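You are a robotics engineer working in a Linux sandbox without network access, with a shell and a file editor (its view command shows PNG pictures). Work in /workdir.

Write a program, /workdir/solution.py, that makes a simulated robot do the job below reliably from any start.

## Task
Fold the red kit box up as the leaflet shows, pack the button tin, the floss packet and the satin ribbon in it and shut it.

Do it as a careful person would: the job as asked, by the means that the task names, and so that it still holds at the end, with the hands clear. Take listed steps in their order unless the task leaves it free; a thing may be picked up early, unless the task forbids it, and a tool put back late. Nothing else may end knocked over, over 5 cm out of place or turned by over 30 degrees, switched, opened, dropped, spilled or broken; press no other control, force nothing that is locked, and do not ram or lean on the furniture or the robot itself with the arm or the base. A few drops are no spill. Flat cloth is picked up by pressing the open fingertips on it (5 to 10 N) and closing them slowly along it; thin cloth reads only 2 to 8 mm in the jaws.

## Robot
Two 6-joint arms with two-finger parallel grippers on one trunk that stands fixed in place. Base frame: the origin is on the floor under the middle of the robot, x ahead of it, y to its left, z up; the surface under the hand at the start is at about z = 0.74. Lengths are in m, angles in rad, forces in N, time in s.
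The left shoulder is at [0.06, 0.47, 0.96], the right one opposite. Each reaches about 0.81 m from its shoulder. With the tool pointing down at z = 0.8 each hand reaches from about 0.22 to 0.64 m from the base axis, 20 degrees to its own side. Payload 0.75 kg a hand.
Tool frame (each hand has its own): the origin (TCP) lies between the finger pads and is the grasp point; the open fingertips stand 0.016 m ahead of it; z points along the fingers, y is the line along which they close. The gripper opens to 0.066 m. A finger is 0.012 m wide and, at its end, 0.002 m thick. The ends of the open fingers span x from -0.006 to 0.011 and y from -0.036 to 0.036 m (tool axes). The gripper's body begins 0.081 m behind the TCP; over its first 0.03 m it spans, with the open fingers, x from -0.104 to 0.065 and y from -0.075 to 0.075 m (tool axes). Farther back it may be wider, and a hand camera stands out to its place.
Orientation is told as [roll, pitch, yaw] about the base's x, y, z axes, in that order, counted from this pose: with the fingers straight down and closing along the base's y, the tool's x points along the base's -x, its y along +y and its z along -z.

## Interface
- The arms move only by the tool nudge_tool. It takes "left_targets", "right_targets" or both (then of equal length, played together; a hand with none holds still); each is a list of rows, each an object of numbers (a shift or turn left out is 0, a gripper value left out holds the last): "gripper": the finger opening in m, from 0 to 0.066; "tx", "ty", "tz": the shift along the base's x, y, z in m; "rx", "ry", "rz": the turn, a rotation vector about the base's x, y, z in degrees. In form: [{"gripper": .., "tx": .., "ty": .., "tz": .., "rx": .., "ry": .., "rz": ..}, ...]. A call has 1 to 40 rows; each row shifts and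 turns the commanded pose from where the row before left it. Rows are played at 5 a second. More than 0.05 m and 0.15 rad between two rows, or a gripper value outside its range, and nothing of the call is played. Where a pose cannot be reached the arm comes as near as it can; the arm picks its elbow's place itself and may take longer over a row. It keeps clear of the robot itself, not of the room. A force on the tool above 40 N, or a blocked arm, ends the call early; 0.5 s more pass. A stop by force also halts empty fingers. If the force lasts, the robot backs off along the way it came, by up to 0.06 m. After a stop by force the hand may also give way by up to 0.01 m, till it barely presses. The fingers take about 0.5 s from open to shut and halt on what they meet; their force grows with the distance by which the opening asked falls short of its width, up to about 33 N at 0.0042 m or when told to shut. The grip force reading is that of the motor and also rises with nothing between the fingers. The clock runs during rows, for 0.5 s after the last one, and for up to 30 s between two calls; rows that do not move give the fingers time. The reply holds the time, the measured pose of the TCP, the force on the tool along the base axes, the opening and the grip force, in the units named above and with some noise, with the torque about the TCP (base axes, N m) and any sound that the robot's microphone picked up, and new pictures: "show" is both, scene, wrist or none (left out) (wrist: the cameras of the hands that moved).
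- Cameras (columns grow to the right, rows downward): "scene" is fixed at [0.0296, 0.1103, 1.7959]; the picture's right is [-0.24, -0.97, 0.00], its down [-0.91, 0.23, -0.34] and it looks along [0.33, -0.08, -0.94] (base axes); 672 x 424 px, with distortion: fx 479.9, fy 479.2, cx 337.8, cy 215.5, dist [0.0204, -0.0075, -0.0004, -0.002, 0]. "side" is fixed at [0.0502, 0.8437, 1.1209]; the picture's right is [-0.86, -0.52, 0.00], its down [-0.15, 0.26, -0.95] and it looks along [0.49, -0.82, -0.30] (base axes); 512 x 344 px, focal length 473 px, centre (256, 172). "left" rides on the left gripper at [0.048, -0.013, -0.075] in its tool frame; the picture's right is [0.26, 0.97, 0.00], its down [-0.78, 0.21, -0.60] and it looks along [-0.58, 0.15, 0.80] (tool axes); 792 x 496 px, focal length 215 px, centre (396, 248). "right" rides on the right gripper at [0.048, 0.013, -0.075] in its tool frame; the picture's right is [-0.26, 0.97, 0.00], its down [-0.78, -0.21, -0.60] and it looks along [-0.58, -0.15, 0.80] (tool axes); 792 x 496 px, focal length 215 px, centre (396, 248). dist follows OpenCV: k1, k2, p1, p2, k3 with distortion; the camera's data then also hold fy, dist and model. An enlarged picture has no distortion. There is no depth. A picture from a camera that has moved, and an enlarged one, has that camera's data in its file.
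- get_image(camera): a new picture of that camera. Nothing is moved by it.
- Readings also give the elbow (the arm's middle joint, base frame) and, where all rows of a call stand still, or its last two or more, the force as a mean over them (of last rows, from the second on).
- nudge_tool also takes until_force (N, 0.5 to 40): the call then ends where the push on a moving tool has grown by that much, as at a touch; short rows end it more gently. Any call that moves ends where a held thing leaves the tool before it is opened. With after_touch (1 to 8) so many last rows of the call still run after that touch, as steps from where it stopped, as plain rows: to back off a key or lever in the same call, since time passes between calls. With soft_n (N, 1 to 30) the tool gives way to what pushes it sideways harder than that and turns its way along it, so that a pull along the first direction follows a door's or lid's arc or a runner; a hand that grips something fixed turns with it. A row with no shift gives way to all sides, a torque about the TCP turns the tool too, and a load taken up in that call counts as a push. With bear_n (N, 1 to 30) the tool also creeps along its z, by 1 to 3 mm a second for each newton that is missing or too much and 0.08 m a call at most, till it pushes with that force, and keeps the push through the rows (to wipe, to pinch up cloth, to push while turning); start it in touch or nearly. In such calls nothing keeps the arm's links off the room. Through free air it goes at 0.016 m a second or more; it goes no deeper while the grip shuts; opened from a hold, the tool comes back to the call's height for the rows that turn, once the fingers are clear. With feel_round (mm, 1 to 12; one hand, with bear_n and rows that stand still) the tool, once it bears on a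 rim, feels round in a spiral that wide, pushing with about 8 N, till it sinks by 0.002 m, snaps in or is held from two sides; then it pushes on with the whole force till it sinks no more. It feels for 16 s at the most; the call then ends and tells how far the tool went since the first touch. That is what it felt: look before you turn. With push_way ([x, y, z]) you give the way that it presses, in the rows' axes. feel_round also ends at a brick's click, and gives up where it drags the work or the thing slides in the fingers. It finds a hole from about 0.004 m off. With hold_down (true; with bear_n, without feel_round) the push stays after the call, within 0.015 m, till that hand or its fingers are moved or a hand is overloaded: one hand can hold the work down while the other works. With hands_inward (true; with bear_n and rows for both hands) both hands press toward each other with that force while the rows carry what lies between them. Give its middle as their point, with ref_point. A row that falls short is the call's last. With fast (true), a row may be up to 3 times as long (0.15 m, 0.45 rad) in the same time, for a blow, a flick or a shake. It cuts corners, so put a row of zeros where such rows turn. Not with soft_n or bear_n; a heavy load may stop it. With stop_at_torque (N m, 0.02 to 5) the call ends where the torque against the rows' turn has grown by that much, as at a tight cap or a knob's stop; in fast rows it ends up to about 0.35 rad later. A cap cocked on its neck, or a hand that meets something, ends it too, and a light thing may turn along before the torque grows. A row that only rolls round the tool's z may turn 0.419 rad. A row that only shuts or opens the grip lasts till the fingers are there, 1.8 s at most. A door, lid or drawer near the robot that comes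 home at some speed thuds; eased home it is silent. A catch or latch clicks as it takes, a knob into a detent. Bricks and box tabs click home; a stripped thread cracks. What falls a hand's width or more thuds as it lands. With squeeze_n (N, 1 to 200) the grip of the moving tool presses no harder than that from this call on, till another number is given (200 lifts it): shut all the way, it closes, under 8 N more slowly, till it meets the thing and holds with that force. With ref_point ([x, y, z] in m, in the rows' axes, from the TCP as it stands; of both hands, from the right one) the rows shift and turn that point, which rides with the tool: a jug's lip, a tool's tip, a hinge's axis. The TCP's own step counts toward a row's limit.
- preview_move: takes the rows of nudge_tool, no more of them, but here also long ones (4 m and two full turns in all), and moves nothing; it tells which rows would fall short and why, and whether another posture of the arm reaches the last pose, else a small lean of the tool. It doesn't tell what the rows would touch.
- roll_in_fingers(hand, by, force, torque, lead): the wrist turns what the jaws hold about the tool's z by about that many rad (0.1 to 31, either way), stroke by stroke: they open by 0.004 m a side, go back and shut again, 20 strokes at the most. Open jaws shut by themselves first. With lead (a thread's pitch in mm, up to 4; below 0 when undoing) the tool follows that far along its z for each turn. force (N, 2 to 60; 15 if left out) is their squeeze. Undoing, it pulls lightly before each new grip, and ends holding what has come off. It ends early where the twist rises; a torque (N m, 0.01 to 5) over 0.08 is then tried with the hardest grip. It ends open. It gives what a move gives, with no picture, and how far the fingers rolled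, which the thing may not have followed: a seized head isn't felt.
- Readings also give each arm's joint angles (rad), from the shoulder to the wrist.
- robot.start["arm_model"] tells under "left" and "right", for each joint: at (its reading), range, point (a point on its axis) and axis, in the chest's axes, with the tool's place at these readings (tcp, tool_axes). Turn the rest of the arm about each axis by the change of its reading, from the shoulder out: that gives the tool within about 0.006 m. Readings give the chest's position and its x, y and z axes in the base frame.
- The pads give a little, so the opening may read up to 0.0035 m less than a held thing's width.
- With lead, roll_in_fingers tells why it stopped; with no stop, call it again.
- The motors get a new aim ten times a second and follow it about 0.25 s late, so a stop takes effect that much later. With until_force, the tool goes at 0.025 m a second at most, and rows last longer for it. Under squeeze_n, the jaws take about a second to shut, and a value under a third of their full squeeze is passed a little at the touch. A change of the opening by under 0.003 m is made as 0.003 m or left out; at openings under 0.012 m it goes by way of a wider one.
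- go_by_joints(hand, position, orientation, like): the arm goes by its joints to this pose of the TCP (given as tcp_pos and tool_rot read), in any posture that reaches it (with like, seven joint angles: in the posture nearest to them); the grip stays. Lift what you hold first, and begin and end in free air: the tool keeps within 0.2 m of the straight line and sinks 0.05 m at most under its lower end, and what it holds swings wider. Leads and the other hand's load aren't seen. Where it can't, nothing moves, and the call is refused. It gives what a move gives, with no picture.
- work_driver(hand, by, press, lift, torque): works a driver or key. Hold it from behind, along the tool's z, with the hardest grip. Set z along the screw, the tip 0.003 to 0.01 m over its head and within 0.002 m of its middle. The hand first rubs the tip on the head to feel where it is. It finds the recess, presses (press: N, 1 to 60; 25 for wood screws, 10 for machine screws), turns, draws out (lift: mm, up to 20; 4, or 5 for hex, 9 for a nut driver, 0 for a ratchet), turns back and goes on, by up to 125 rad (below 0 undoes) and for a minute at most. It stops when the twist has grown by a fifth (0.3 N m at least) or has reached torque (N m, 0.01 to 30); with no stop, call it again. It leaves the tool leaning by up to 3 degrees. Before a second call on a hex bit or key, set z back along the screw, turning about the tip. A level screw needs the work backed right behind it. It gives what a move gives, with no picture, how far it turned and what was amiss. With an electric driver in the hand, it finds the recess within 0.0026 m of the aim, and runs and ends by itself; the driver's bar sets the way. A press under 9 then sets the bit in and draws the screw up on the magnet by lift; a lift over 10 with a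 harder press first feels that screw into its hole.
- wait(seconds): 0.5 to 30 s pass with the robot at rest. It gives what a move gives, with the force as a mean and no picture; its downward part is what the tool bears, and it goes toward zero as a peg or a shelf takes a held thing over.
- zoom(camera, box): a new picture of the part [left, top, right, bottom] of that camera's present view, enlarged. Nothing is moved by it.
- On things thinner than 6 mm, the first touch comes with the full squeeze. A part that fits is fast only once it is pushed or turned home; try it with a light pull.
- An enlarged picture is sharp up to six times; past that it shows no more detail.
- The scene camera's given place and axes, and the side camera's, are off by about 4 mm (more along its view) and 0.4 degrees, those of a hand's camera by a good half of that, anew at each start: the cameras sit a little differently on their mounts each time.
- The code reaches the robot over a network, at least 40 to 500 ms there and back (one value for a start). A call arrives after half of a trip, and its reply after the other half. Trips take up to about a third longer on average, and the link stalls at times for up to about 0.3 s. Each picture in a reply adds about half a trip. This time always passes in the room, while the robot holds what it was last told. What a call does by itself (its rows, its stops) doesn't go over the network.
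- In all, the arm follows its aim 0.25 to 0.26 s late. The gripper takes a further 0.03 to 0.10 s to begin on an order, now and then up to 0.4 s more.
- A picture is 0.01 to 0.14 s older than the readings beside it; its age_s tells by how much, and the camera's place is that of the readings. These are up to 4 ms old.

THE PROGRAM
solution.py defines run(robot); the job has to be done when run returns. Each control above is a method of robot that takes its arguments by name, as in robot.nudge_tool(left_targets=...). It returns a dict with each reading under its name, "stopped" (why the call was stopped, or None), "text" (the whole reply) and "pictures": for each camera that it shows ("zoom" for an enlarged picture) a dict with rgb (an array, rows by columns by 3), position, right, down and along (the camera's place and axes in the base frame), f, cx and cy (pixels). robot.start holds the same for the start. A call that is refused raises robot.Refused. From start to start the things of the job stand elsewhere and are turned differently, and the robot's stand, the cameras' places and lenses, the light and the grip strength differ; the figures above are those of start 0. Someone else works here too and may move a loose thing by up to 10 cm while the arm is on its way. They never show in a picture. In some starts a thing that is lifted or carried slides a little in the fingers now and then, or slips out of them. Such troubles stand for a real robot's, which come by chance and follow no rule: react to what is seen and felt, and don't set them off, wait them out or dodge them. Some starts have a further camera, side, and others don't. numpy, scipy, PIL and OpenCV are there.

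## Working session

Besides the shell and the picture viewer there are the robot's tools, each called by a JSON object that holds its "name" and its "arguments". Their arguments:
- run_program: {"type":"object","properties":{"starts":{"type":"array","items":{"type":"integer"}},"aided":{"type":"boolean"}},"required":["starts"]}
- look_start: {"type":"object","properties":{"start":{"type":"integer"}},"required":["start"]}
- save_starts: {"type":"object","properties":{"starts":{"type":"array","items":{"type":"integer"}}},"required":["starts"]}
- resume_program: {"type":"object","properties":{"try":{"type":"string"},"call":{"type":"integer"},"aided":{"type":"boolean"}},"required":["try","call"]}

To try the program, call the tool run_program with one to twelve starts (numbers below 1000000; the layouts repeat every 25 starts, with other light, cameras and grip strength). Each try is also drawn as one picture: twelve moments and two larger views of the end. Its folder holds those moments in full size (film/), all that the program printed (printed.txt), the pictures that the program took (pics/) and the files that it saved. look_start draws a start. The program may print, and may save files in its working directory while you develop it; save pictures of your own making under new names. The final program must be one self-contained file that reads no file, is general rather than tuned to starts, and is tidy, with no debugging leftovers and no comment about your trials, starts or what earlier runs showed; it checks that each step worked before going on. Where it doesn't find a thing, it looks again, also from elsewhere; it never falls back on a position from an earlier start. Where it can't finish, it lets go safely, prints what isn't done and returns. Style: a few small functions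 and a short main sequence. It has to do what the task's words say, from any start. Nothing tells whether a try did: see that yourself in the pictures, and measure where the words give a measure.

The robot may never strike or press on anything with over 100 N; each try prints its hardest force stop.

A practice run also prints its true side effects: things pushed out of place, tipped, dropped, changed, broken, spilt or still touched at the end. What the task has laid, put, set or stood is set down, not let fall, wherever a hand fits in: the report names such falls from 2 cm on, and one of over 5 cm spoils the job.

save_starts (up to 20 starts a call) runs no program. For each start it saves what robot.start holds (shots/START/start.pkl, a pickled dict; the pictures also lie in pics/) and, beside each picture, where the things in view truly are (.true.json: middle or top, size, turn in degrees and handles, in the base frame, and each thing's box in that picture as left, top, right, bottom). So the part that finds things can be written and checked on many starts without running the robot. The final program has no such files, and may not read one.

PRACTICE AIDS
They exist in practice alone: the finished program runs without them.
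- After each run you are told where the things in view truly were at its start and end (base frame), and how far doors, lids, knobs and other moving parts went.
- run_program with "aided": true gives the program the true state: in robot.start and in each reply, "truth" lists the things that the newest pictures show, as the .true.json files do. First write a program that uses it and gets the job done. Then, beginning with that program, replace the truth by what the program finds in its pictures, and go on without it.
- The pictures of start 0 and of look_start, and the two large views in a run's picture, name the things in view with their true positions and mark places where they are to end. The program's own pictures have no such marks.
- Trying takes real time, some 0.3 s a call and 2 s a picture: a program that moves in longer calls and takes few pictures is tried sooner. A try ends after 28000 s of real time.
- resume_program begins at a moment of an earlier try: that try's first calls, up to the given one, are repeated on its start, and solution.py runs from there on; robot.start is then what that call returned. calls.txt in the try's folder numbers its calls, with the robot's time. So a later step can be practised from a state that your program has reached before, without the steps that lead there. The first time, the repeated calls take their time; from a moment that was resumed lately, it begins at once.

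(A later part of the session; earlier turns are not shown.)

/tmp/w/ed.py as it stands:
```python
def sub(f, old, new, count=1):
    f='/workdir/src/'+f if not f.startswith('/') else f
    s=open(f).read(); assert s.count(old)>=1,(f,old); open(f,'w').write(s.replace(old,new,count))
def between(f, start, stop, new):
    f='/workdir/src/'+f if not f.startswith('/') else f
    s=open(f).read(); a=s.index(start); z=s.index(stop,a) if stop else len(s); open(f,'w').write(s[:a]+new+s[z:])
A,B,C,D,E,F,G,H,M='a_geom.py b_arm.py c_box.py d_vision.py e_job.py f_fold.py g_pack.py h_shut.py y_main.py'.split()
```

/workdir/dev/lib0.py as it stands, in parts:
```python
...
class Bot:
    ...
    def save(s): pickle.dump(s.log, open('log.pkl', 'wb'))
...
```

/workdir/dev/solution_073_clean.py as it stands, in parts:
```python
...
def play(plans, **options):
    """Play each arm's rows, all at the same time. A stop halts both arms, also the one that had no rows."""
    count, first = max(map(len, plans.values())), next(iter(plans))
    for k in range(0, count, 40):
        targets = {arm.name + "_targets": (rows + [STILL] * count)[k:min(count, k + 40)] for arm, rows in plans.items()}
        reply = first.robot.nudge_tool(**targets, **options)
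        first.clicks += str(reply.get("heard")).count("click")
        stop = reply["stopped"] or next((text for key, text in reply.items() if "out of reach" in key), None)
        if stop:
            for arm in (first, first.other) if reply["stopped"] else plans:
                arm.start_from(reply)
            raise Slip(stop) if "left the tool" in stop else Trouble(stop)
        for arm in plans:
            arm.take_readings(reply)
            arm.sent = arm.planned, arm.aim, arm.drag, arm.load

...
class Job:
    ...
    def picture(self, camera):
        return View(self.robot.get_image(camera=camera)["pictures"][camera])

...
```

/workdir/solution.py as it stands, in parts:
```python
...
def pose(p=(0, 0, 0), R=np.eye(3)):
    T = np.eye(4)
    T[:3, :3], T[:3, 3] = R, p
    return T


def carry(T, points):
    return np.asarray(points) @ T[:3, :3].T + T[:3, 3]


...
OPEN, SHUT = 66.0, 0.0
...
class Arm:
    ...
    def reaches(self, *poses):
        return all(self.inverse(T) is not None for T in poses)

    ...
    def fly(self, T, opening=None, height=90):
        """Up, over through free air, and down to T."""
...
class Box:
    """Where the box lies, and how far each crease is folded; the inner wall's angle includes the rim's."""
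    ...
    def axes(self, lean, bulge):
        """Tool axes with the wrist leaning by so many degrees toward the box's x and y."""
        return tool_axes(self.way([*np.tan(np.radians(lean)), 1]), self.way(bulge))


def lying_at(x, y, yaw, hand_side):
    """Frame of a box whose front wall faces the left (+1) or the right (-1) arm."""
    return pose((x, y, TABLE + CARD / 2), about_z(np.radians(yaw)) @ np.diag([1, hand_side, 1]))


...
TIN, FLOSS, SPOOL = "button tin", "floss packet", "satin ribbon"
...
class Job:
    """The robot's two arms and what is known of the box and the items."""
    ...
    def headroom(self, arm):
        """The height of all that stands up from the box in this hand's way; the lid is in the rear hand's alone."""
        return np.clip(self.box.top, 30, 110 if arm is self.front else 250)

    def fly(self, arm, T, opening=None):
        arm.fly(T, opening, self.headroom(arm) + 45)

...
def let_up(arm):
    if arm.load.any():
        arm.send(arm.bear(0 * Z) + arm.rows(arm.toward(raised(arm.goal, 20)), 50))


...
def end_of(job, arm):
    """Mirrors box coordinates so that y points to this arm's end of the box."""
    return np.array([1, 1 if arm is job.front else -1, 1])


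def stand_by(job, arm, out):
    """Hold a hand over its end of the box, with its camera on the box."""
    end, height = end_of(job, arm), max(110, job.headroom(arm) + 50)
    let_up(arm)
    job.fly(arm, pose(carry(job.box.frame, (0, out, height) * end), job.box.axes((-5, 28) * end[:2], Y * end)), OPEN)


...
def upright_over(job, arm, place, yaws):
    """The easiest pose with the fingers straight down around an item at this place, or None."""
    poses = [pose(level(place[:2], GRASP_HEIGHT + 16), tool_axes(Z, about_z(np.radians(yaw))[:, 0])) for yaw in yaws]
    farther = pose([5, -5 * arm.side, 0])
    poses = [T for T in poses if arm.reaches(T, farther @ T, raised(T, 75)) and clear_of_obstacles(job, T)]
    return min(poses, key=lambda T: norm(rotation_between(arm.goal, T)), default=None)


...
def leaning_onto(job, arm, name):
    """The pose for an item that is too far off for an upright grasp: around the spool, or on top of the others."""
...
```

```bash
cd /workdir; awk '{printf "%s | ", $0} NR%6==0{print ""}' runs/073_start103/calls.txt | sed 's/nudge_tool/n/g; s/get_image/IMG/g' | cut -c1-200; ls runs/073_start103/pics | grep png | tr '\n' ' '
```

```text
1 2.1 s n | 2 6.1 s n | 3 6.4 s IMG | 4 10.2 s n | 5 10.5 s IMG | 6 15.1 s n | 
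7 15.4 s IMG | 8 19.1 s n | 9 19.4 s IMG | 10 24.3 s n | 11 24.5 s IMG | 12 29.4 s n | 
13 29.7 s IMG | 14 34.1 s n | 15 38.1 s n | 16 38.4 s IMG | 17 43.0 s n | 18 43.3 s IMG | 
19 47.3 s n | 20 47.6 s IMG | 21 52.7 s n | 22 53.0 s IMG | 23 58.0 s n | 24 58.3 s IMG | 
25 63.8 s n | 26 64.3 s IMG | 27 64.8 s IMG | 28 65.2 s IMG | 29 67.8 s n | 30 69.2 s n | 
31 69.5 s IMG | 32 71.2 s n | 33 74.0 s n | 34 74.3 s IMG | 35 76.1 s n | 36 76.3 s IMG | 
37 78.8 s n | 38 81.3 s n | 39 84.0 s n | 40 84.2 s IMG | 41 86.1 s n | 42 87.5 s n | 
43 89.6 s n | 44 91.0 s n | 45 91.3 s IMG | 46 94.9 s n | 47 96.3 s n | 48 97.7 s n | 
49 98.0 s IMG | 50 99.7 s n | 51 104.5 s n | 52 104.8 s IMG | 53 107.0 s n | 54 107.2 s IMG | 
55 110.1 s n | 56 113.1 s n | 57 115.5 s n | 58 120.5 s n | 59 120.8 s IMG | 60 123.0 s n | 
61 124.5 s n | 62 126.7 s n | 63 129.1 s n | 64 129.3 s IMG | 65 133.4 s n | 66 137.0 s n | 
67 141.6 s n | 68 148.4 s n | 69 151.2 s n | 70 154.0 s n | 71 156.8 s n | 72 157.1 s IMG | 
73 157.6 s IMG | 74 162.1 s n | 75 164.2 s n | 76 165.7 s n | 77 165.9 s IMG | 78 169.2 s n | 
79 173.4 s n | 80 175.2 s n | 81 179.8 s n | 82 180.1 s IMG | 83 182.6 s n | 84 186.6 s n | 
85 195.4 s wait | 86 198.2 s n | 87 200.8 s n | 88 201.1 s IMG | 89 201.9 s IMG | 90 205.6 s n | 
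91 209.7 s n | 92 213.1 s n | 93 218.1 s n | 94 220.7 s n | 95 223.7 s n | 96 226.7 s n | 
97 226.9 s IMG | 98 227.5 s IMG | 99 232.1 s n | 100 234.3 s n | 101 235.7 s n | 102 236.0 s IMG | 
103 240.4 s n | 104 244.8 s n | 105 246.6 s n | 106 251.2 s n | 107 251.5 s IMG | 108 254.7 s n | 
109 258.8 s n | 110 267.5 s wait | 111 270.3 s n | 112 273.3 s n | 113 273.6 s IMG | 114 274.4 s IMG | 
115 278.1 s n | 116 281.0 s n | 117 283.2 s n | 118 284.6 s n | 119 284.9 s IMG | 120 293.4 s n | 
121 299.4 s n | 122 308.2 s wait | 123 311.6 s n | 124 317.2 s n | 125 317.5 s IMG | 126 319.7 s n | 
127 319.9 s IMG | 128 324.4 s n | 129 330.7 s n | 130 339.5 s wait | 131 342.9 s n | 132 347.0 s n | 
133 347.3 s IMG | 134 348.3 s IMG | 135 352.0 s n | 136 356.0 s n | 137 359.5 s n | 138 364.3 s n | 
139 366.9 s n | 140 369.9 s n | 141 372.9 s n | 142 373.1 s IMG | 143 373.7 s IMG | 144 379.2 s n | 
145 381.5 s n | 146 382.9 s n | 147 383.1 s IMG | 148 388.7 s n | 149 392.9 s n | 150 394.7 s n | 
151 399.2 s n | 152 399.5 s IMG | 153 402.8 s n | 154 407.0 s n | 155 408.8 s n | 156 413.4 s n | 
157 413.6 s IMG | 158 417.2 s n | 159 421.4 s n | 160 423.2 s n | 161 427.8 s n | 162 428.1 s IMG | 
163 431.7 s n | 164 435.9 s n | 165 437.7 s n | 166 442.2 s n | 167 442.5 s IMG | 168 445.8 s n | 
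169 449.9 s n | 170 451.7 s n | 171 456.3 s n | 172 456.7 s IMG | 173 461.1 s n | 174 464.5 s n | 
175 473.4 s wait | 176 475.6 s n | 177 480.4 s n | 178 480.6 s IMG | 179 481.8 s IMG | 180 485.3 s n | 
181 488.5 s n | 182 490.7 s n | 183 492.1 s n | 184 492.4 s IMG | 185 497.9 s n | 186 501.2 s n | 
187 510.0 s wait | 188 512.2 s n | 189 517.3 s n | 190 517.5 s IMG | 191 518.4 s IMG | 192 522.1 s n | 
193 525.1 s n | 194 527.3 s n | 195 530.9 s n | 196 534.2 s n | 197 537.8 s n | 198 541.0 s n | 
199 547.0 s n | 200 550.0 s n | 201 552.2 s n | 202 559.2 s n | 203 562.3 s n | 204 563.2 s n | 
205 565.0 s n | 206 566.8 s n | 207 572.0 s n | 208 573.4 s n | 209 575.2 s n | 210 581.4 s n | 
211 585.8 s n | 212 586.0 s IMG | 213 591.5 s n | 214 592.9 s n | 215 593.1 s IMG | 216 598.2 s n | 
217 598.5 s IMG | 218 599.0 s IMG | 219 603.9 s n | 220 607.7 s n | 221 611.5 s n | 222 614.1 s n | 
223 617.3 s n | 224 620.5 s n | 225 620.8 s IMG | 226 621.4 s IMG | 227 626.1 s n | 228 628.3 s n | 
229 631.7 s n | 230 634.9 s n | 231 638.1 s n | 232 641.3 s n | 233 647.1 s n | 234 650.1 s n | 
235 652.3 s n | 236 658.5 s n | 237 661.4 s n | 238 666.0 s n | 239 668.4 s n | 240 670.4 s n | 
241 678.2 s n | 242 682.8 s n | 243 684.2 s n | 244 685.8 s n | 245 687.2 s n | 246 688.5 s n | 
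247 690.3 s n | 248 691.7 s n | 249 693.1 s n | 250 694.9 s n | 251 696.3 s n | 252 698.1 s n | 
253 703.3 s n | 254 704.7 s n | 255 709.7 s n | 256 710.0 s IMG | 257 711.6 s n | 258 713.5 s n | 
259 718.7 s n | 260 720.0 s n | 261 721.8 s n | 262 727.0 s n | 263 731.6 s n | 264 731.9 s IMG | 
265 732.4 s IMG | 266 737.0 s n | 267 740.6 s n | 268 744.2 s n | 269 746.8 s n | 270 749.9 s n | 
271 752.9 s n | 272 753.2 s IMG | 273 753.7 s IMG | 274 758.5 s n | 275 760.7 s n | 276 763.9 s n | 
277 767.0 s n | 278 770.1 s n | 279 773.2 s n | 280 778.8 s n | 281 781.8 s n | 282 784.0 s n | 
283 790.4 s n | 284 793.0 s n | 285 797.4 s n | 286 799.8 s n | 287 801.8 s n | 288 809.4 s n | 
289 814.0 s n | 290 815.4 s n | 291 817.6 s n | 292 818.9 s n | 293 820.3 s n | 294 822.1 s n | 
295 823.6 s n | 296 824.9 s n | 297 827.2 s n | 298 829.0 s n | 299 830.4 s n | 300 835.6 s n | 
301 837.0 s n | 302 842.0 s n | 303 842.3 s IMG | 304 843.1 s IMG | 305 846.1 s n | 306 848.3 s n | 
307 855.7 s n | 308 855.9 s IMG | 309 859.8 s n | 310 864.0 s n | 311 872.8 s wait | 312 875.6 s n | 
313 878.4 s n | 314 878.6 s IMG | 315 879.5 s IMG | 316 882.9 s n | 317 886.5 s n | 318 889.9 s n | 
319 893.9 s n | 320 896.5 s n | 321 899.5 s n | 322 902.5 s n | 323 902.8 s IMG | 324 903.3 s IMG | 
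325 906.2 s n | 326 908.5 s n | 327 910.6 s n | 328 911.1 s IMG | 329 914.7 s n | 330 919.1 s n | 
331 927.9 s wait | 332 930.7 s n | 333 933.6 s n | 334 933.9 s IMG | 335 934.8 s IMG | 336 938.2 s n | 
337 941.8 s n | 338 945.2 s n | 339 950.8 s n | 340 953.4 s n | 341 956.4 s n | 342 959.4 s n | 
343 959.7 s IMG | 344 960.1 s IMG | 345 965.3 s n | 346 967.5 s n | 347 968.8 s n | 348 969.1 s IMG | 
349 973.0 s n | 350 977.2 s n | 351 979.0 s n | 352 983.6 s n | 353 983.9 s IMG | 354 987.0 s n | 
355 990.5 s n | 356 999.3 s wait | 357 1001.9 s n | 358 1004.7 s n | 359 1005.0 s IMG | 360 1005.8 s IMG | 
361 1009.5 s n | 362 1013.5 s n | 363 1016.9 s n | 364 1021.3 s n | 365 1023.9 s n | 366 1026.9 s n | 
367 1029.9 s n | 368 1030.2 s IMG | 369 1030.7 s IMG | 370 1035.8 s n | 371 1037.9 s n | 372 1039.3 s n | 
373 1039.6 s IMG | 374 1043.5 s n | 375 1047.7 s n | 376 1049.5 s n | 377 1054.0 s n | 378 1054.3 s IMG | 
379 1057.2 s n | 380 1060.9 s n | 381 1069.6 s wait | 382 1072.2 s n | 383 1075.2 s n | 384 1075.5 s IMG | 
385 1076.3 s IMG | 386 1079.8 s n | 387 1082.7 s n | 388 1084.8 s n | 389 1086.2 s n | 390 1086.5 s IMG | 
391 1091.9 s n | 392 1096.1 s n | 393 1097.8 s n | 394 1102.4 s n | 395 1102.7 s IMG | 396 1105.8 s n | 
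397 1108.8 s n | 398 1117.6 s wait | 399 1119.8 s n | 400 1124.5 s n | 401 1124.8 s IMG | 402 1125.6 s IMG | 
403 1129.0 s n | 404 1133.0 s n | 405 1136.4 s n | 406 1142.6 s n | 407 1145.2 s n | 408 1148.4 s n | 
409 1151.4 s n | 410 1151.7 s IMG | 411 1152.2 s IMG | 412 1156.9 s n | 413 1160.3 s n | 414 1163.9 s n | 
415 1166.5 s n | 416 1169.6 s n | 417 1172.6 s n | 418 1172.8 s IMG | 419 1173.3 s IMG | 420 1177.4 s n | 
421 1179.6 s n | 422 1181.0 s n | 423 1181.3 s IMG | 424 1186.5 s n | 425 1189.8 s n | 426 1194.2 s n | 
427 1197.0 s wait | 428 1202.0 s n | 429 1203.4 s n | 430 1206.0 s n | 431 1210.3 s n | 432 1210.7 s IMG | 
433 1216.5 s n | 434 1223.5 s n | 435 1232.3 s wait | 436 1237.9 s n | 437 1240.2 s n | 438 1246.0 s n | 
439 1246.3 s IMG | 440 1249.0 s n | 441 1253.6 s n | 442 1259.4 s n | 443 1259.7 s IMG | 444 1262.0 s n | 
445 1262.3 s IMG | 446 1265.1 s n | 447 1267.9 s n | 448 1273.1 s n | 449 1273.4 s IMG | 450 1273.9 s IMG | 
451 1277.7 s n | 452 1279.3 s n | 453 1281.5 s n | 454 1283.3 s n | 455 1283.6 s IMG | 456 1285.8 s n | 
457 1291.6 s n | 458 1291.8 s IMG | 459 1294.1 s n | 460 1294.4 s IMG | 461 1296.7 s n | 462 1301.5 s n | 
463 1303.6 s n | 464 1305.0 s n | 465 1307.8 s n | 466 1308.1 s IMG | 467 1310.3 s n | 468 1310.6 s IMG | 
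469 1312.8 s n | 470 1317.6 s n | 471 1319.8 s n | 472 1321.2 s n | 473 1325.0 s n | 474 1325.2 s IMG | 
475 1327.5 s n | 476 1327.8 s IMG | 477 1330.7 s n | 478 1334.6 s n | 479 1337.2 s n | 480 1340.8 s n | 
481 1341.0 s IMG | 482 1341.6 s IMG | 483 1345.2 s n | 484 1346.6 s n | 485 1348.8 s n | 486 1350.5 s n | 
487 1350.8 s IMG | 488 1356.9 s n | 489 1360.3 s n | 490 1360.6 s IMG | 491 1362.5 s n | 492 1362.7 s IMG | 
493 1365.2 s n | 494 1367.6 s n | 495 1374.4 s n | 496 1374.7 s IMG | 497 1375.2 s IMG | 498 1378.4 s n | 
499 1379.8 s n | 500 1382.0 s n | 501 1383.4 s n | 502 1383.7 s IMG | 503 1385.3 s n | 504 1390.7 s n | 
505 1391.0 s IMG | 506 1393.7 s n | 507 1398.3 s n | 508 1398.8 s IMG | 509 1402.0 s n | 510 1403.6 s n | 
511 1408.6 s n | 512 1414.8 s n | 513 1416.4 s n | 514 1418.2 s n | 515 1425.2 s n | 516 1429.6 s n | 
517 1433.2 s n | 518 1435.8 s n | 519 1438.5 s n | 520 1454.2 s wait | 521 1458.2 s n | 522 1464.0 s wait | 
523 1467.6 s n | 524 1470.4 s n | 525 1470.7 s IMG | 526 1473.1 s IMG | 527 1475.4 s n | 528 1477.2 s n | 
529 1482.0 s n | 530 1483.2 s n | 531 1485.0 s n | 532 1486.4 s n | 
000_left.png 000_right.png 000_scene.png 000_side.png 004_scene.png 006_left.png 009_left.png 011_left.png 014_left.png 017_left.png 021_right.png 023_right.png 026_right.png 029_right.png 032_right.png 035_scene.png 036_scene.png 037_scene.png 040_scene.png 043_right.png 046_right.png 051_right.png 057_right.png 062_scene.png 066_left.png 068_left.png 075_left.png 081_left.png 092_left.png 093_scene.png 097_left.png 104_left.png 112_left.png 113_scene.png 123_left.png 124_scene.png 128_left.png 134_left.png 142_left.png 143_scene.png 148_left.png 156_left.png 158_left.png 165_left.png 166_scene.png 175_left.png 176_scene.png 180_left.png 186_left.png 191_left.png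 197_left.png 203_left.png 208_left.png 215_left.png 216_scene.png 221_left.png 228_left.png 229_scene.png 252_left.png 255_scene.png 257_left.png 258_scene.png 265_left.png 266_scene.png 298_left.png 307_left.png 308_scene.png 315_left.png 316_scene.png 348_left.png 349_scene.png 353_right.png 359_right.png 360_scene.png 368_left.png 369_scene.png 373_right.png 379_right.png 380_scene.png 388_left.png 389_scene.png 393_right.png 398_right.png 404_right.png 405_scene.png 413_left.png 414_scene.png 418_right.png 423_right.png 429_right.png 430_scene.png 435_right.png 440_right.png 446_right.png 447_scene.png 455_left.png 456_scene.png 463_left.png 464_scene.png 468_right.png 477_right.png 485_right.png 489_left.png 491_left.png 495_left.png 496_left.png 501_left.png 504_left.png 506_left.png 513_left.png 515_left.png 521_left.png 523_left.png 528_left.png 529_left.png 534_left.png 537_right.png 539_right.png 544_right.png 545_right.png 550_right.png 553_scene.png 556_left.png 574_left.png 575_left.png 
```

View /workdir/runs/073_start103/film.png

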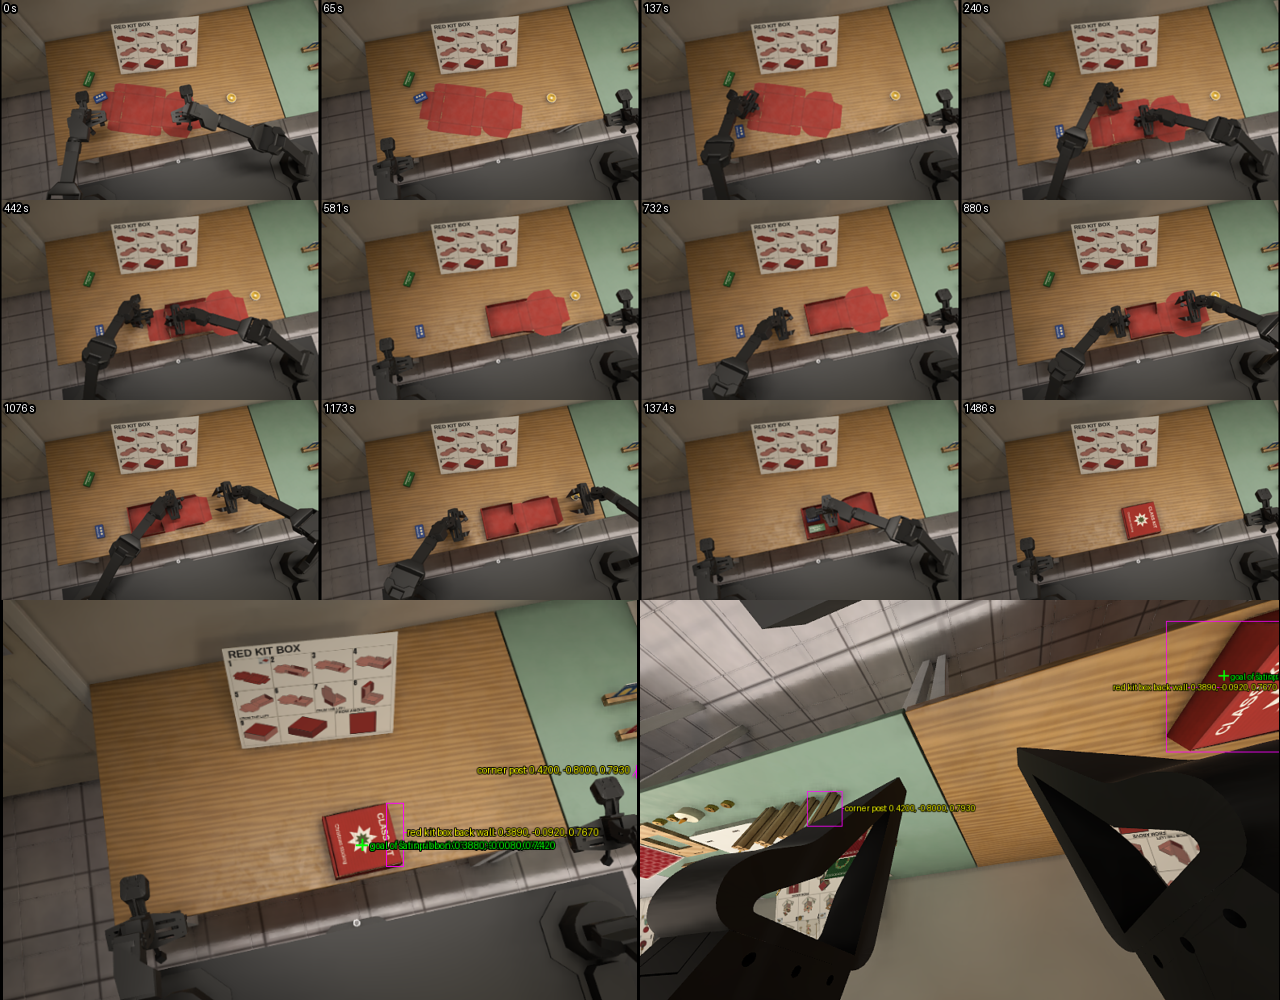

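```bash
cd /workdir; python3 - <<'E'
from PIL import Image
P='runs/073_start103/pics/'
n=['229_scene','252_left','255_scene','257_left','298_left','307_left']
W=Image.new('RGB',(792*2,496*3))
for k,f in enumerate(n): W.paste(Image.open(P+f+'.png').convert('RGB').resize((792,496)),(792*(k%2),496*(k//2)))
W.resize((1320,1240)).save('/tmp/w/t103.png')
E
cat > /tmp/w/sb.py <<'E'
import sys; sys.path.insert(0,'/workdir')
from solution import *
class R: start={f'{s}_joint angles':[.4,.3,0,1.4,0,1.4,.4] for s in('left','right')}|{'left_gripper_width':0,'right_gripper_width':0}
job=Job(R)
rng=np.random.default_rng(0)
import collections
bad=collections.Counter(); N=1500
for k in range(N):
    side=rng.choice([1,-1]); x,y,yaw=rng.uniform(345,510),rng.uniform(-100,210),rng.uniform(-34,34)
    job.box=Box(lying_at(x,y*side,yaw,side))
    for arm,out in((job.front,170),(job.rear,170),(job.rear,360)):
        end,height=end_of(job,arm),110
        T=pose(carry(job.box.frame,(0,out,height)*end),job.box.axes((-5,28)*end[:2],Y*end))
        if not arm.reaches(T): bad[(arm is job.front,out)]+=1
print(bad,N)
E
python3 /tmp/w/sb.py; ls shots | head -40 | tr '\n' ' '
```

```text
Counter({(False, 360): 248, (False, 170): 231, (True, 170): 84}) 1500
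0 1 10 11 2 25 26 27 28 29 3 30 31 32 33 34 35 36 4 5 50 51 52 53 54 55 56 57 6 7 8 9 
```

View /tmp/w/t103.png

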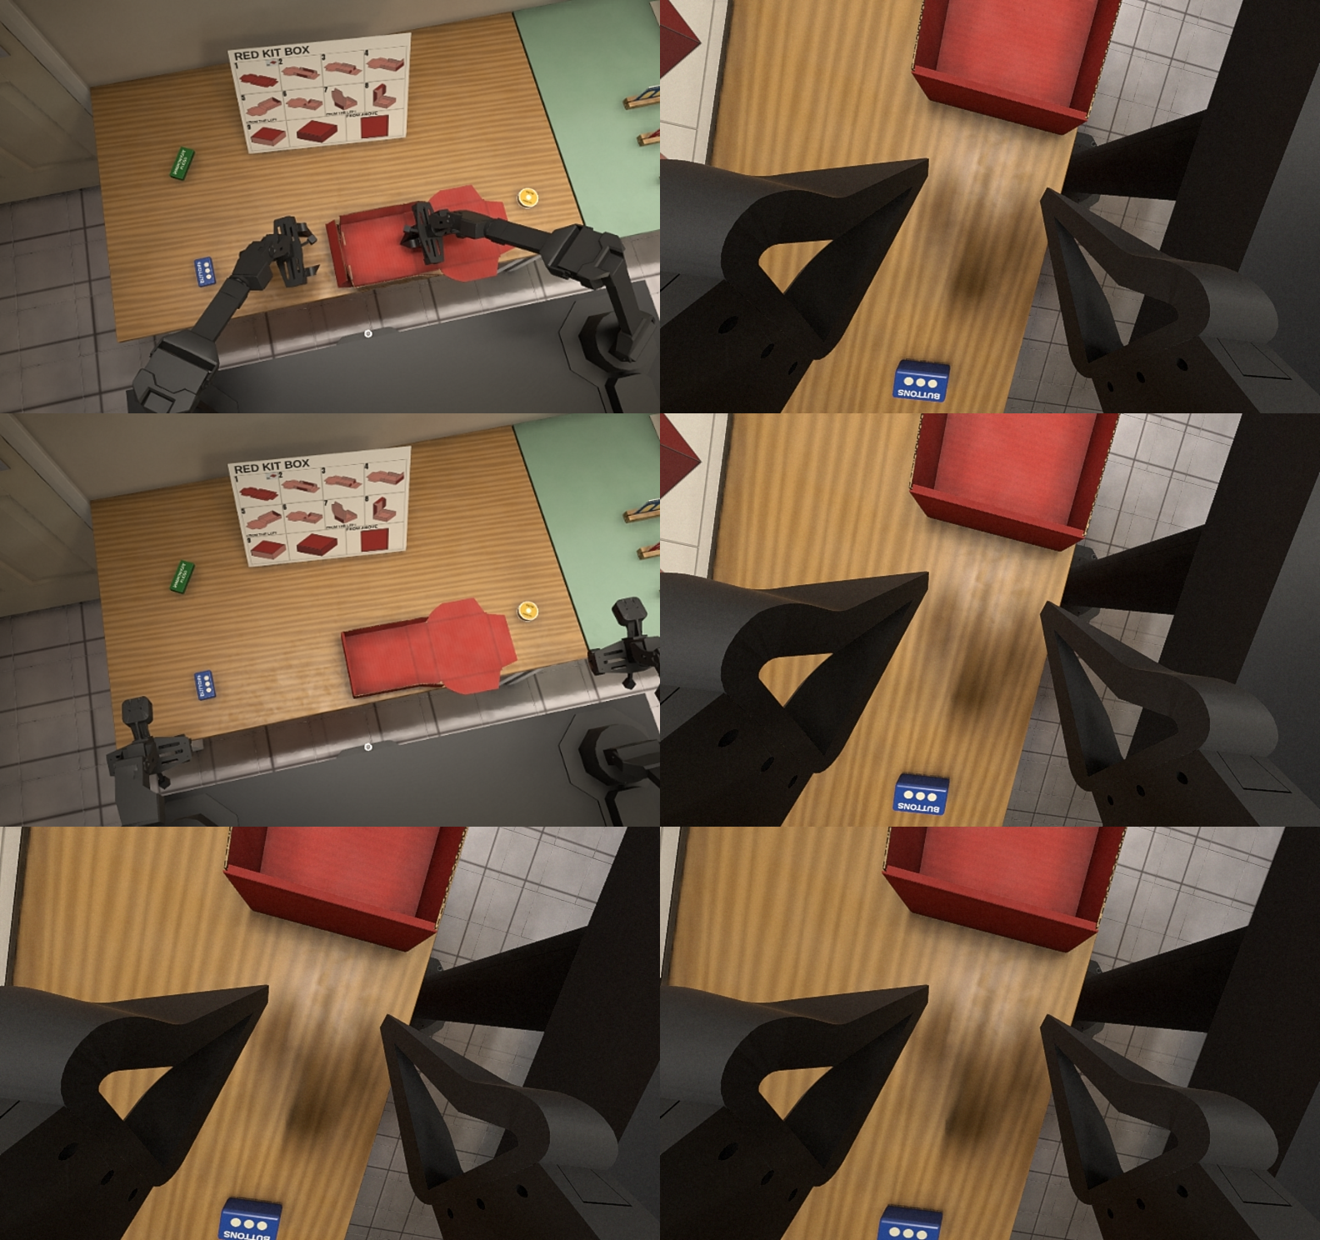

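```bash
cd /workdir; cp -r src /tmp/w/src_073; cat > /tmp/w/sb.py <<'E'
import sys; sys.path.insert(0,'/workdir')
from solution import *
class R: start={f'{s}_joint angles':[.4,.3,0,1.4,0,1.4,.4] for s in('left','right')}|{'left_gripper_width':0,'right_gripper_width':0}
job=Job(R)
rng=np.random.default_rng(0)
import collections
bad=collections.Counter(); N=2500
for k in range(N):
    side=rng.choice([1,-1]); x,y,yaw=rng.uniform(340,520),rng.uniform(-110,220),rng.uniform(-36,36)
    job.box=Box(lying_at(x,y*side,yaw,side))
    for arm,out in((job.front,170),):
        arm.zero=rng.normal(0,[0.01,0.006,0.006,0.035,0.035,0.035])
        end,height=end_of(job,arm),110
        opts=list(product((0,40,-40,80,-80),(28,16,40)))
        got=None
        for dx,lean in opts:
            T=pose(carry(job.box.frame,(dx,out,height)*end),job.box.axes((-5,lean)*end[:2],Y*end))
            if arm.reaches(T): got=(dx,lean); break
        bad[(arm is job.front,out,got)]+=1
        if got is None: print(side,round(x),round(y),round(yaw*side))
for k,v in sorted(bad.items(),key=lambda kv:-kv[1]): print(k,v)
E
python3 /tmp/w/sb.py | tail -50
```

```text
1 517 -105 -33
(True, 170, (0, 28)) 2303
(True, 170, (-40, 28)) 59
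(True, 170, (0, 16)) 58
(True, 170, (40, 28)) 45
(True, 170, (40, 16)) 19
(True, 170, (-40, 16)) 5
(True, 170, (80, 28)) 4
(True, 170, (-80, 28)) 3
(True, 170, (0, 40)) 3
(True, 170, None) 1
```

```bash
cd /workdir; python3 - <<'E'
exec(open('/tmp/w/ed.py').read())
between(E,'def stand_by','def survey','''def stand_by(job, arm, out):
    """Hold a hand over its end of the box, or as near there as it reaches, with its camera on the box."""
    end, height = end_of(job, arm), max(110, job.headroom(arm) + 50)
    poses = [pose(carry(job.box.frame, (x, out, height) * end), job.box.axes((-5, lean) * end[:2], Y * end))
             for x, lean in product((0, 40, -40, 80, -80, -120), (28, 16, 40))]
    let_up(arm)
    job.fly(arm, next(filter(arm.reaches, poses), poses[0]), OPEN)


''')
E
cat src/[a-y]_*.py > solution.py
cat > /tmp/w/holes.py <<'E'
import sys; sys.path.insert(0,'/workdir')
from solution import *
class R: start={f'{s}_joint angles':[.4,.3,0,1.4,0,1.4,.4] for s in('left','right')}|{'left_gripper_width':0,'right_gripper_width':0}
job=Job(R); job.obstacles=np.zeros((0,2))
arm=job.arms[0]
print('     '+' '.join(f'{y:3d}' for y in range(0,660,30)))
for x in range(780,270,-25):
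    row=[]
    for y in range(0,660,30):
        n=sum(upright_over(job,arm,np.array([x,y,0.]),(a,a+180)) is not None for a in range(0,180,20))
        job.items[TIN]=np.array([x,y,0.])
        try: leaning_onto(job,arm,TIN); l=' '
        except Trouble: l='!'
        row.append(f'{n:2d}{l}')
    print(x,' '+' '.join(row))
E
python3 /tmp/w/holes.py
```

```text
       0  30  60  90 120 150 180 210 240 270 300 330 360 390 420 450 480 510 540 570 600 630
780   0!  0!  0!  0!  0!  0!  0!  0!  0!  0   0   0   0   0   0   0   0   0   0   0   0   0 
755   0!  0!  0!  0!  0!  0!  0!  0   0   0   0   0   0   0   0   0   0   0   0   0   0   0 
730   0!  0!  0!  0!  0!  0   0   0   0   0   0   0   0   0   0   0   0   0   0   0   0   0 
705   0!  0!  0!  0!  0   0   0   0   0   0   0   0   0   0   0   0   0   0   0   0   0   0 
680   0!  0!  0   0   0   0   0   0   0   0   0   0   0   0   0   0   0   0   0   0   0   0 
655   0!  0   0   0   0   0   0   0   0   0   0   0   0   0   0   0   0   0   0   0   0   0 
630   0   0   0   0   0   0   0   0   0   0   0   9   9   9   9   9   9   9   9   9   9   9 
605   0   0   0   0   0   0   0   0   0   9   9   9   9   9   9   9   9   9   9   9   9   9 
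580   0   0   0   0   0   0   0   9   9   9   9   9   9   9   9   9   9   9   9   9   9   9 
555   0   0   0   0   0   0   9   9   9   9   9   9   9   9   9   9   9   9   9   9   9   9 
530   0   0   0   0   9   9   9   9   9   9   9   9   9   9   9   9   9   9   9   9   9   9 
505   0   0   0   9   9   9   9   9   9   9   9   9   9   9   9   9   9   9   9   9   9   9 
480   0   0   9   9   9   9   9   9   9   9   9   9   9!  9!  9!  9!  9!  9!  9!  9!  9!  9 
455   0   0   9   9   9   9   9   9   9   9   9!  9!  9!  9!  9!  9!  9!  9!  9!  9!  9!  9!
430   0   9   9   9   9   9   9   9   9!  9!  9!  9!  9!  9!  9!  9!  9!  9!  9!  9!  9!  9!
405   9   9   9   9   9   9   9   9!  9!  9!  9!  9!  9!  9!  9!  9!  9!  9!  9!  9!  9!  9!
380   9   9   9   9   9   9   9!  9!  9!  9!  9!  9!  9!  9!  9!  9!  9!  9!  9!  9!  9!  9!
355   9   9   9   9   9   9!  9!  9!  9!  9!  9!  9!  9!  9!  9!  9!  9!  9!  9!  9!  9!  9!
330   9   9   9   9   9   9!  9!  9!  9!  9!  9!  9!  9!  9!  9!  9!  9!  9!  9!  9!  9!  9!
305   9   9   9   9   9!  9!  9!  9!  9!  9!  9!  9!  9!  9!  9!  9!  9!  9!  9!  9!  9!  9!
280   9   9   9   9!  9!  9!  9!  9!  9!  9!  9!  9!  9!  9!  9!  9!  9!  9!  9!  9!  9!  9!
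```

```bash
cd /workdir; cp solution.py dev/solution_074_clean.py; cat > solution.py <<'E'
def run(robot):
    print(robot.start["text"])
    print(robot.start.get("stopped"), robot.start.get("heard"))
E
```

```text
(no output)
```

{"name": "resume_program", "arguments": {"try": "073_start103", "call": 203}}

```text
start 103: the program ran to its end; ended at 562 s after 0 calls; force stops 0; side effects: kit box is still touched; kit box front is still touched; kit box inner is still touched; picture: runs/074_start103/film.png
truly, at the start (base frame, m): red kit box middle [0.502, 0.2, 0.741], turned 161.0 degrees; button tin middle [0.6, 0.381, 0.751], turned 104.0 degrees; red kit box inside top [0.501, 0.199, 0.742], turned 161.0 degrees; floss packet middle [0.718, 0.427, 0.749], turned -29.0 degrees; satin ribbon middle [0.455, -0.302, 0.749], turned -123.0 degrees; red kit box right front ear middle [0.437, 0.34, 0.741], turned to -0.0 degrees (shut 90.0, open 0.0); red kit box right lid wing middle [0.337, 0.022, 0.741], turned to 0.0 degrees (shut 90.0, open 0.0); red kit box lid middle [0.431, -0.006, 0.741], turned to 0.0 degrees (shut 90.0, open 0.0); red kit box lid flap middle [0.398, -0.103, 0.741], turned to 0.0 degrees (shut 90.0, open 0.0); red kit box wall top middle [0.547, 0.332, 0.741], turned to -0.0 degrees (shut 90.0, open 0.0); red kit box inner wall middle [0.556, 0.358, 0.741], turned to -0.0 degrees (shut 90.0, open 0.0); red kit box front wall middle [0.537, 0.305, 0.741], turned to -0.0 degrees (shut 90.0, open 0.0); red kit box right side middle [0.4, 0.235, 0.741], turned to -0.0 degrees (shut 90.0, open 0.0); red kit box right back ear middle [0.365, 0.13, 0.741], turned to 0.0 degrees (shut 90.0, open 0.0); red kit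 box back wall middle [0.466, 0.095, 0.741], turned to -0.0 degrees (shut 90.0, open 0.0); red kit box left lid wing middle [0.523, -0.041, 0.741], turned to 0.0 degrees (shut 90.0, open 0.0)
truly, at the end (base frame, m): red kit box middle [0.392, -0.022, 0.741], turned 179.0 degrees; button tin middle [0.421, 0.411, 0.749], turned 2.0 degrees; red kit box inside top [0.392, -0.023, 0.742], turned 179.0 degrees; floss packet middle [0.718, 0.427, 0.749], turned -29.0 degrees; satin ribbon middle [0.442, -0.431, 0.749], turned -123.0 degrees; red kit box left front ear middle [0.444, 0.06, 0.767], turned to 90.0 degrees (shut 90.0, open 0.0); red kit box back wall middle [0.39, -0.132, 0.741], turned to 0.0 degrees (shut 90.0, open 0.0); red kit box inner wall middle [0.393, 0.047, 0.769], turned to 52.9 degrees (shut 90.0, open 0.0); red kit box front wall middle [0.393, 0.063, 0.767], turned to 90.5 degrees (shut 90.0, open 0.0); red kit box wall top middle [0.393, 0.06, 0.792], turned to 101.6 degrees (shut 90.0, open 0.0); red kit box left side middle [0.473, -0.023, 0.767], turned to 90.2 degrees (shut 90.0, open 0.0); red kit box right back ear middle [0.304, -0.13, 0.767], turned to -11.8 degrees (shut 90.0, open 0.0); red kit box left back ear middle [0.472, -0.133, 0.767], turned to -0.8 degrees (shut 90.0, open 0.0); red kit box right front ear middle [0.341, 0.061, 0.767], turned to 90.0 degrees (shut 90.0, open 0.0); red kit box right side middle [0.311, -0.021, 0.767], turned to 90.3 degrees (shut 90.0, open 0.0); red kit box lid middle [0.389, -0.239, 0.741], turned to -0.0 degrees (shut 90.0, open 0.0)
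truly, parts that move: red kit box right front ear turns from 90 (shut) to 0 (open) degrees: -0 at the start, -26.5 to 133.4 on the way, 90 at the end; red kit box right lid wing turns from 90 (shut) to 0 (open) degrees: 0 at the start, 0 to 0.1 on the way, 0.1 at the end; red kit box lid turns from 90 (shut) to 0 (open) degrees: 0 at the start, 0 to 0.1 on the way, -0 at the end; red kit box lid flap turns from 90 (shut) to 0 (open) degrees: 0 at the start, 0 to 0.3 on the way, 0.3 at the end; red kit box wall top turns from 90 (shut) to 0 (open) degrees: -0 at the start, -0 to 115.7 on the way, 101.6 at the end; red kit box inner wall turns from 90 (shut) to 0 (open) degrees: -0 at the start, -0.1 to 58.2 on the way, 52.9 at the end; red kit box front wall turns from 90 (shut) to 0 (open) degrees: -0 at the start, -0 to 90.5 on the way, 90.5 at the end; red kit box right side turns from 90 (shut) to 0 (open) degrees: -0 at the start, -0 to 148.4 on the way, 90.3 at the end
clock: 562.3
left_tcp_pos: [0.4443, 0.0576, 0.7734]
left_tool_rot: [0.101, 0.021, -0.014]
left_wrist_force: [-8.0, 10.2, 3.5]
left_wrist_torque: [0.08, 0.16, -0.06]
left_gripper_width: 0.0237
left_grip_force: 1.7
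left_joint angles: [0.84, 1.072, 0.0, 0.768, -0.054, 1.393, 0.836]
left_elbow: [0.2549, 0.2529, 1.052]
right_tcp_pos: [0.3951, -0.0965, 0.7619]
right_tool_rot: [-0.045, 0.525, -1.648]
right_wrist_force: [-2.4, -4.6, 27.2]
right_wrist_torque: [0.01, -0.15, -0.03]
right_gripper_width: 0.0
right_grip_force: 21.1
right_joint angles: [0.681, 0.67, 0.0, 1.742, 0.855, 0.552, 1.613]
right_elbow: [0.241, -0.3232, 1.1581]
left joints allow a turn about the tool's z of: [3.84, -2.094]
chest position: [-0.0003, 0.0001, 0.96]
chest axes: [[1.0, 0.0, 0.0004], [0.0, 1.0, -0.0001], [-0.0004, 0.0001, 1.0]]
None None
```

```bash
cd /workdir; cat src/[a-y]_*.py > solution.py; cmp solution.py dev/solution_074_clean.py; awk 'length>120' solution.py; python3 -m pyflakes solution.py 2>&1 | head; python3 -c "import solution"
```

```text
python3.13: No module named pyflakes
```

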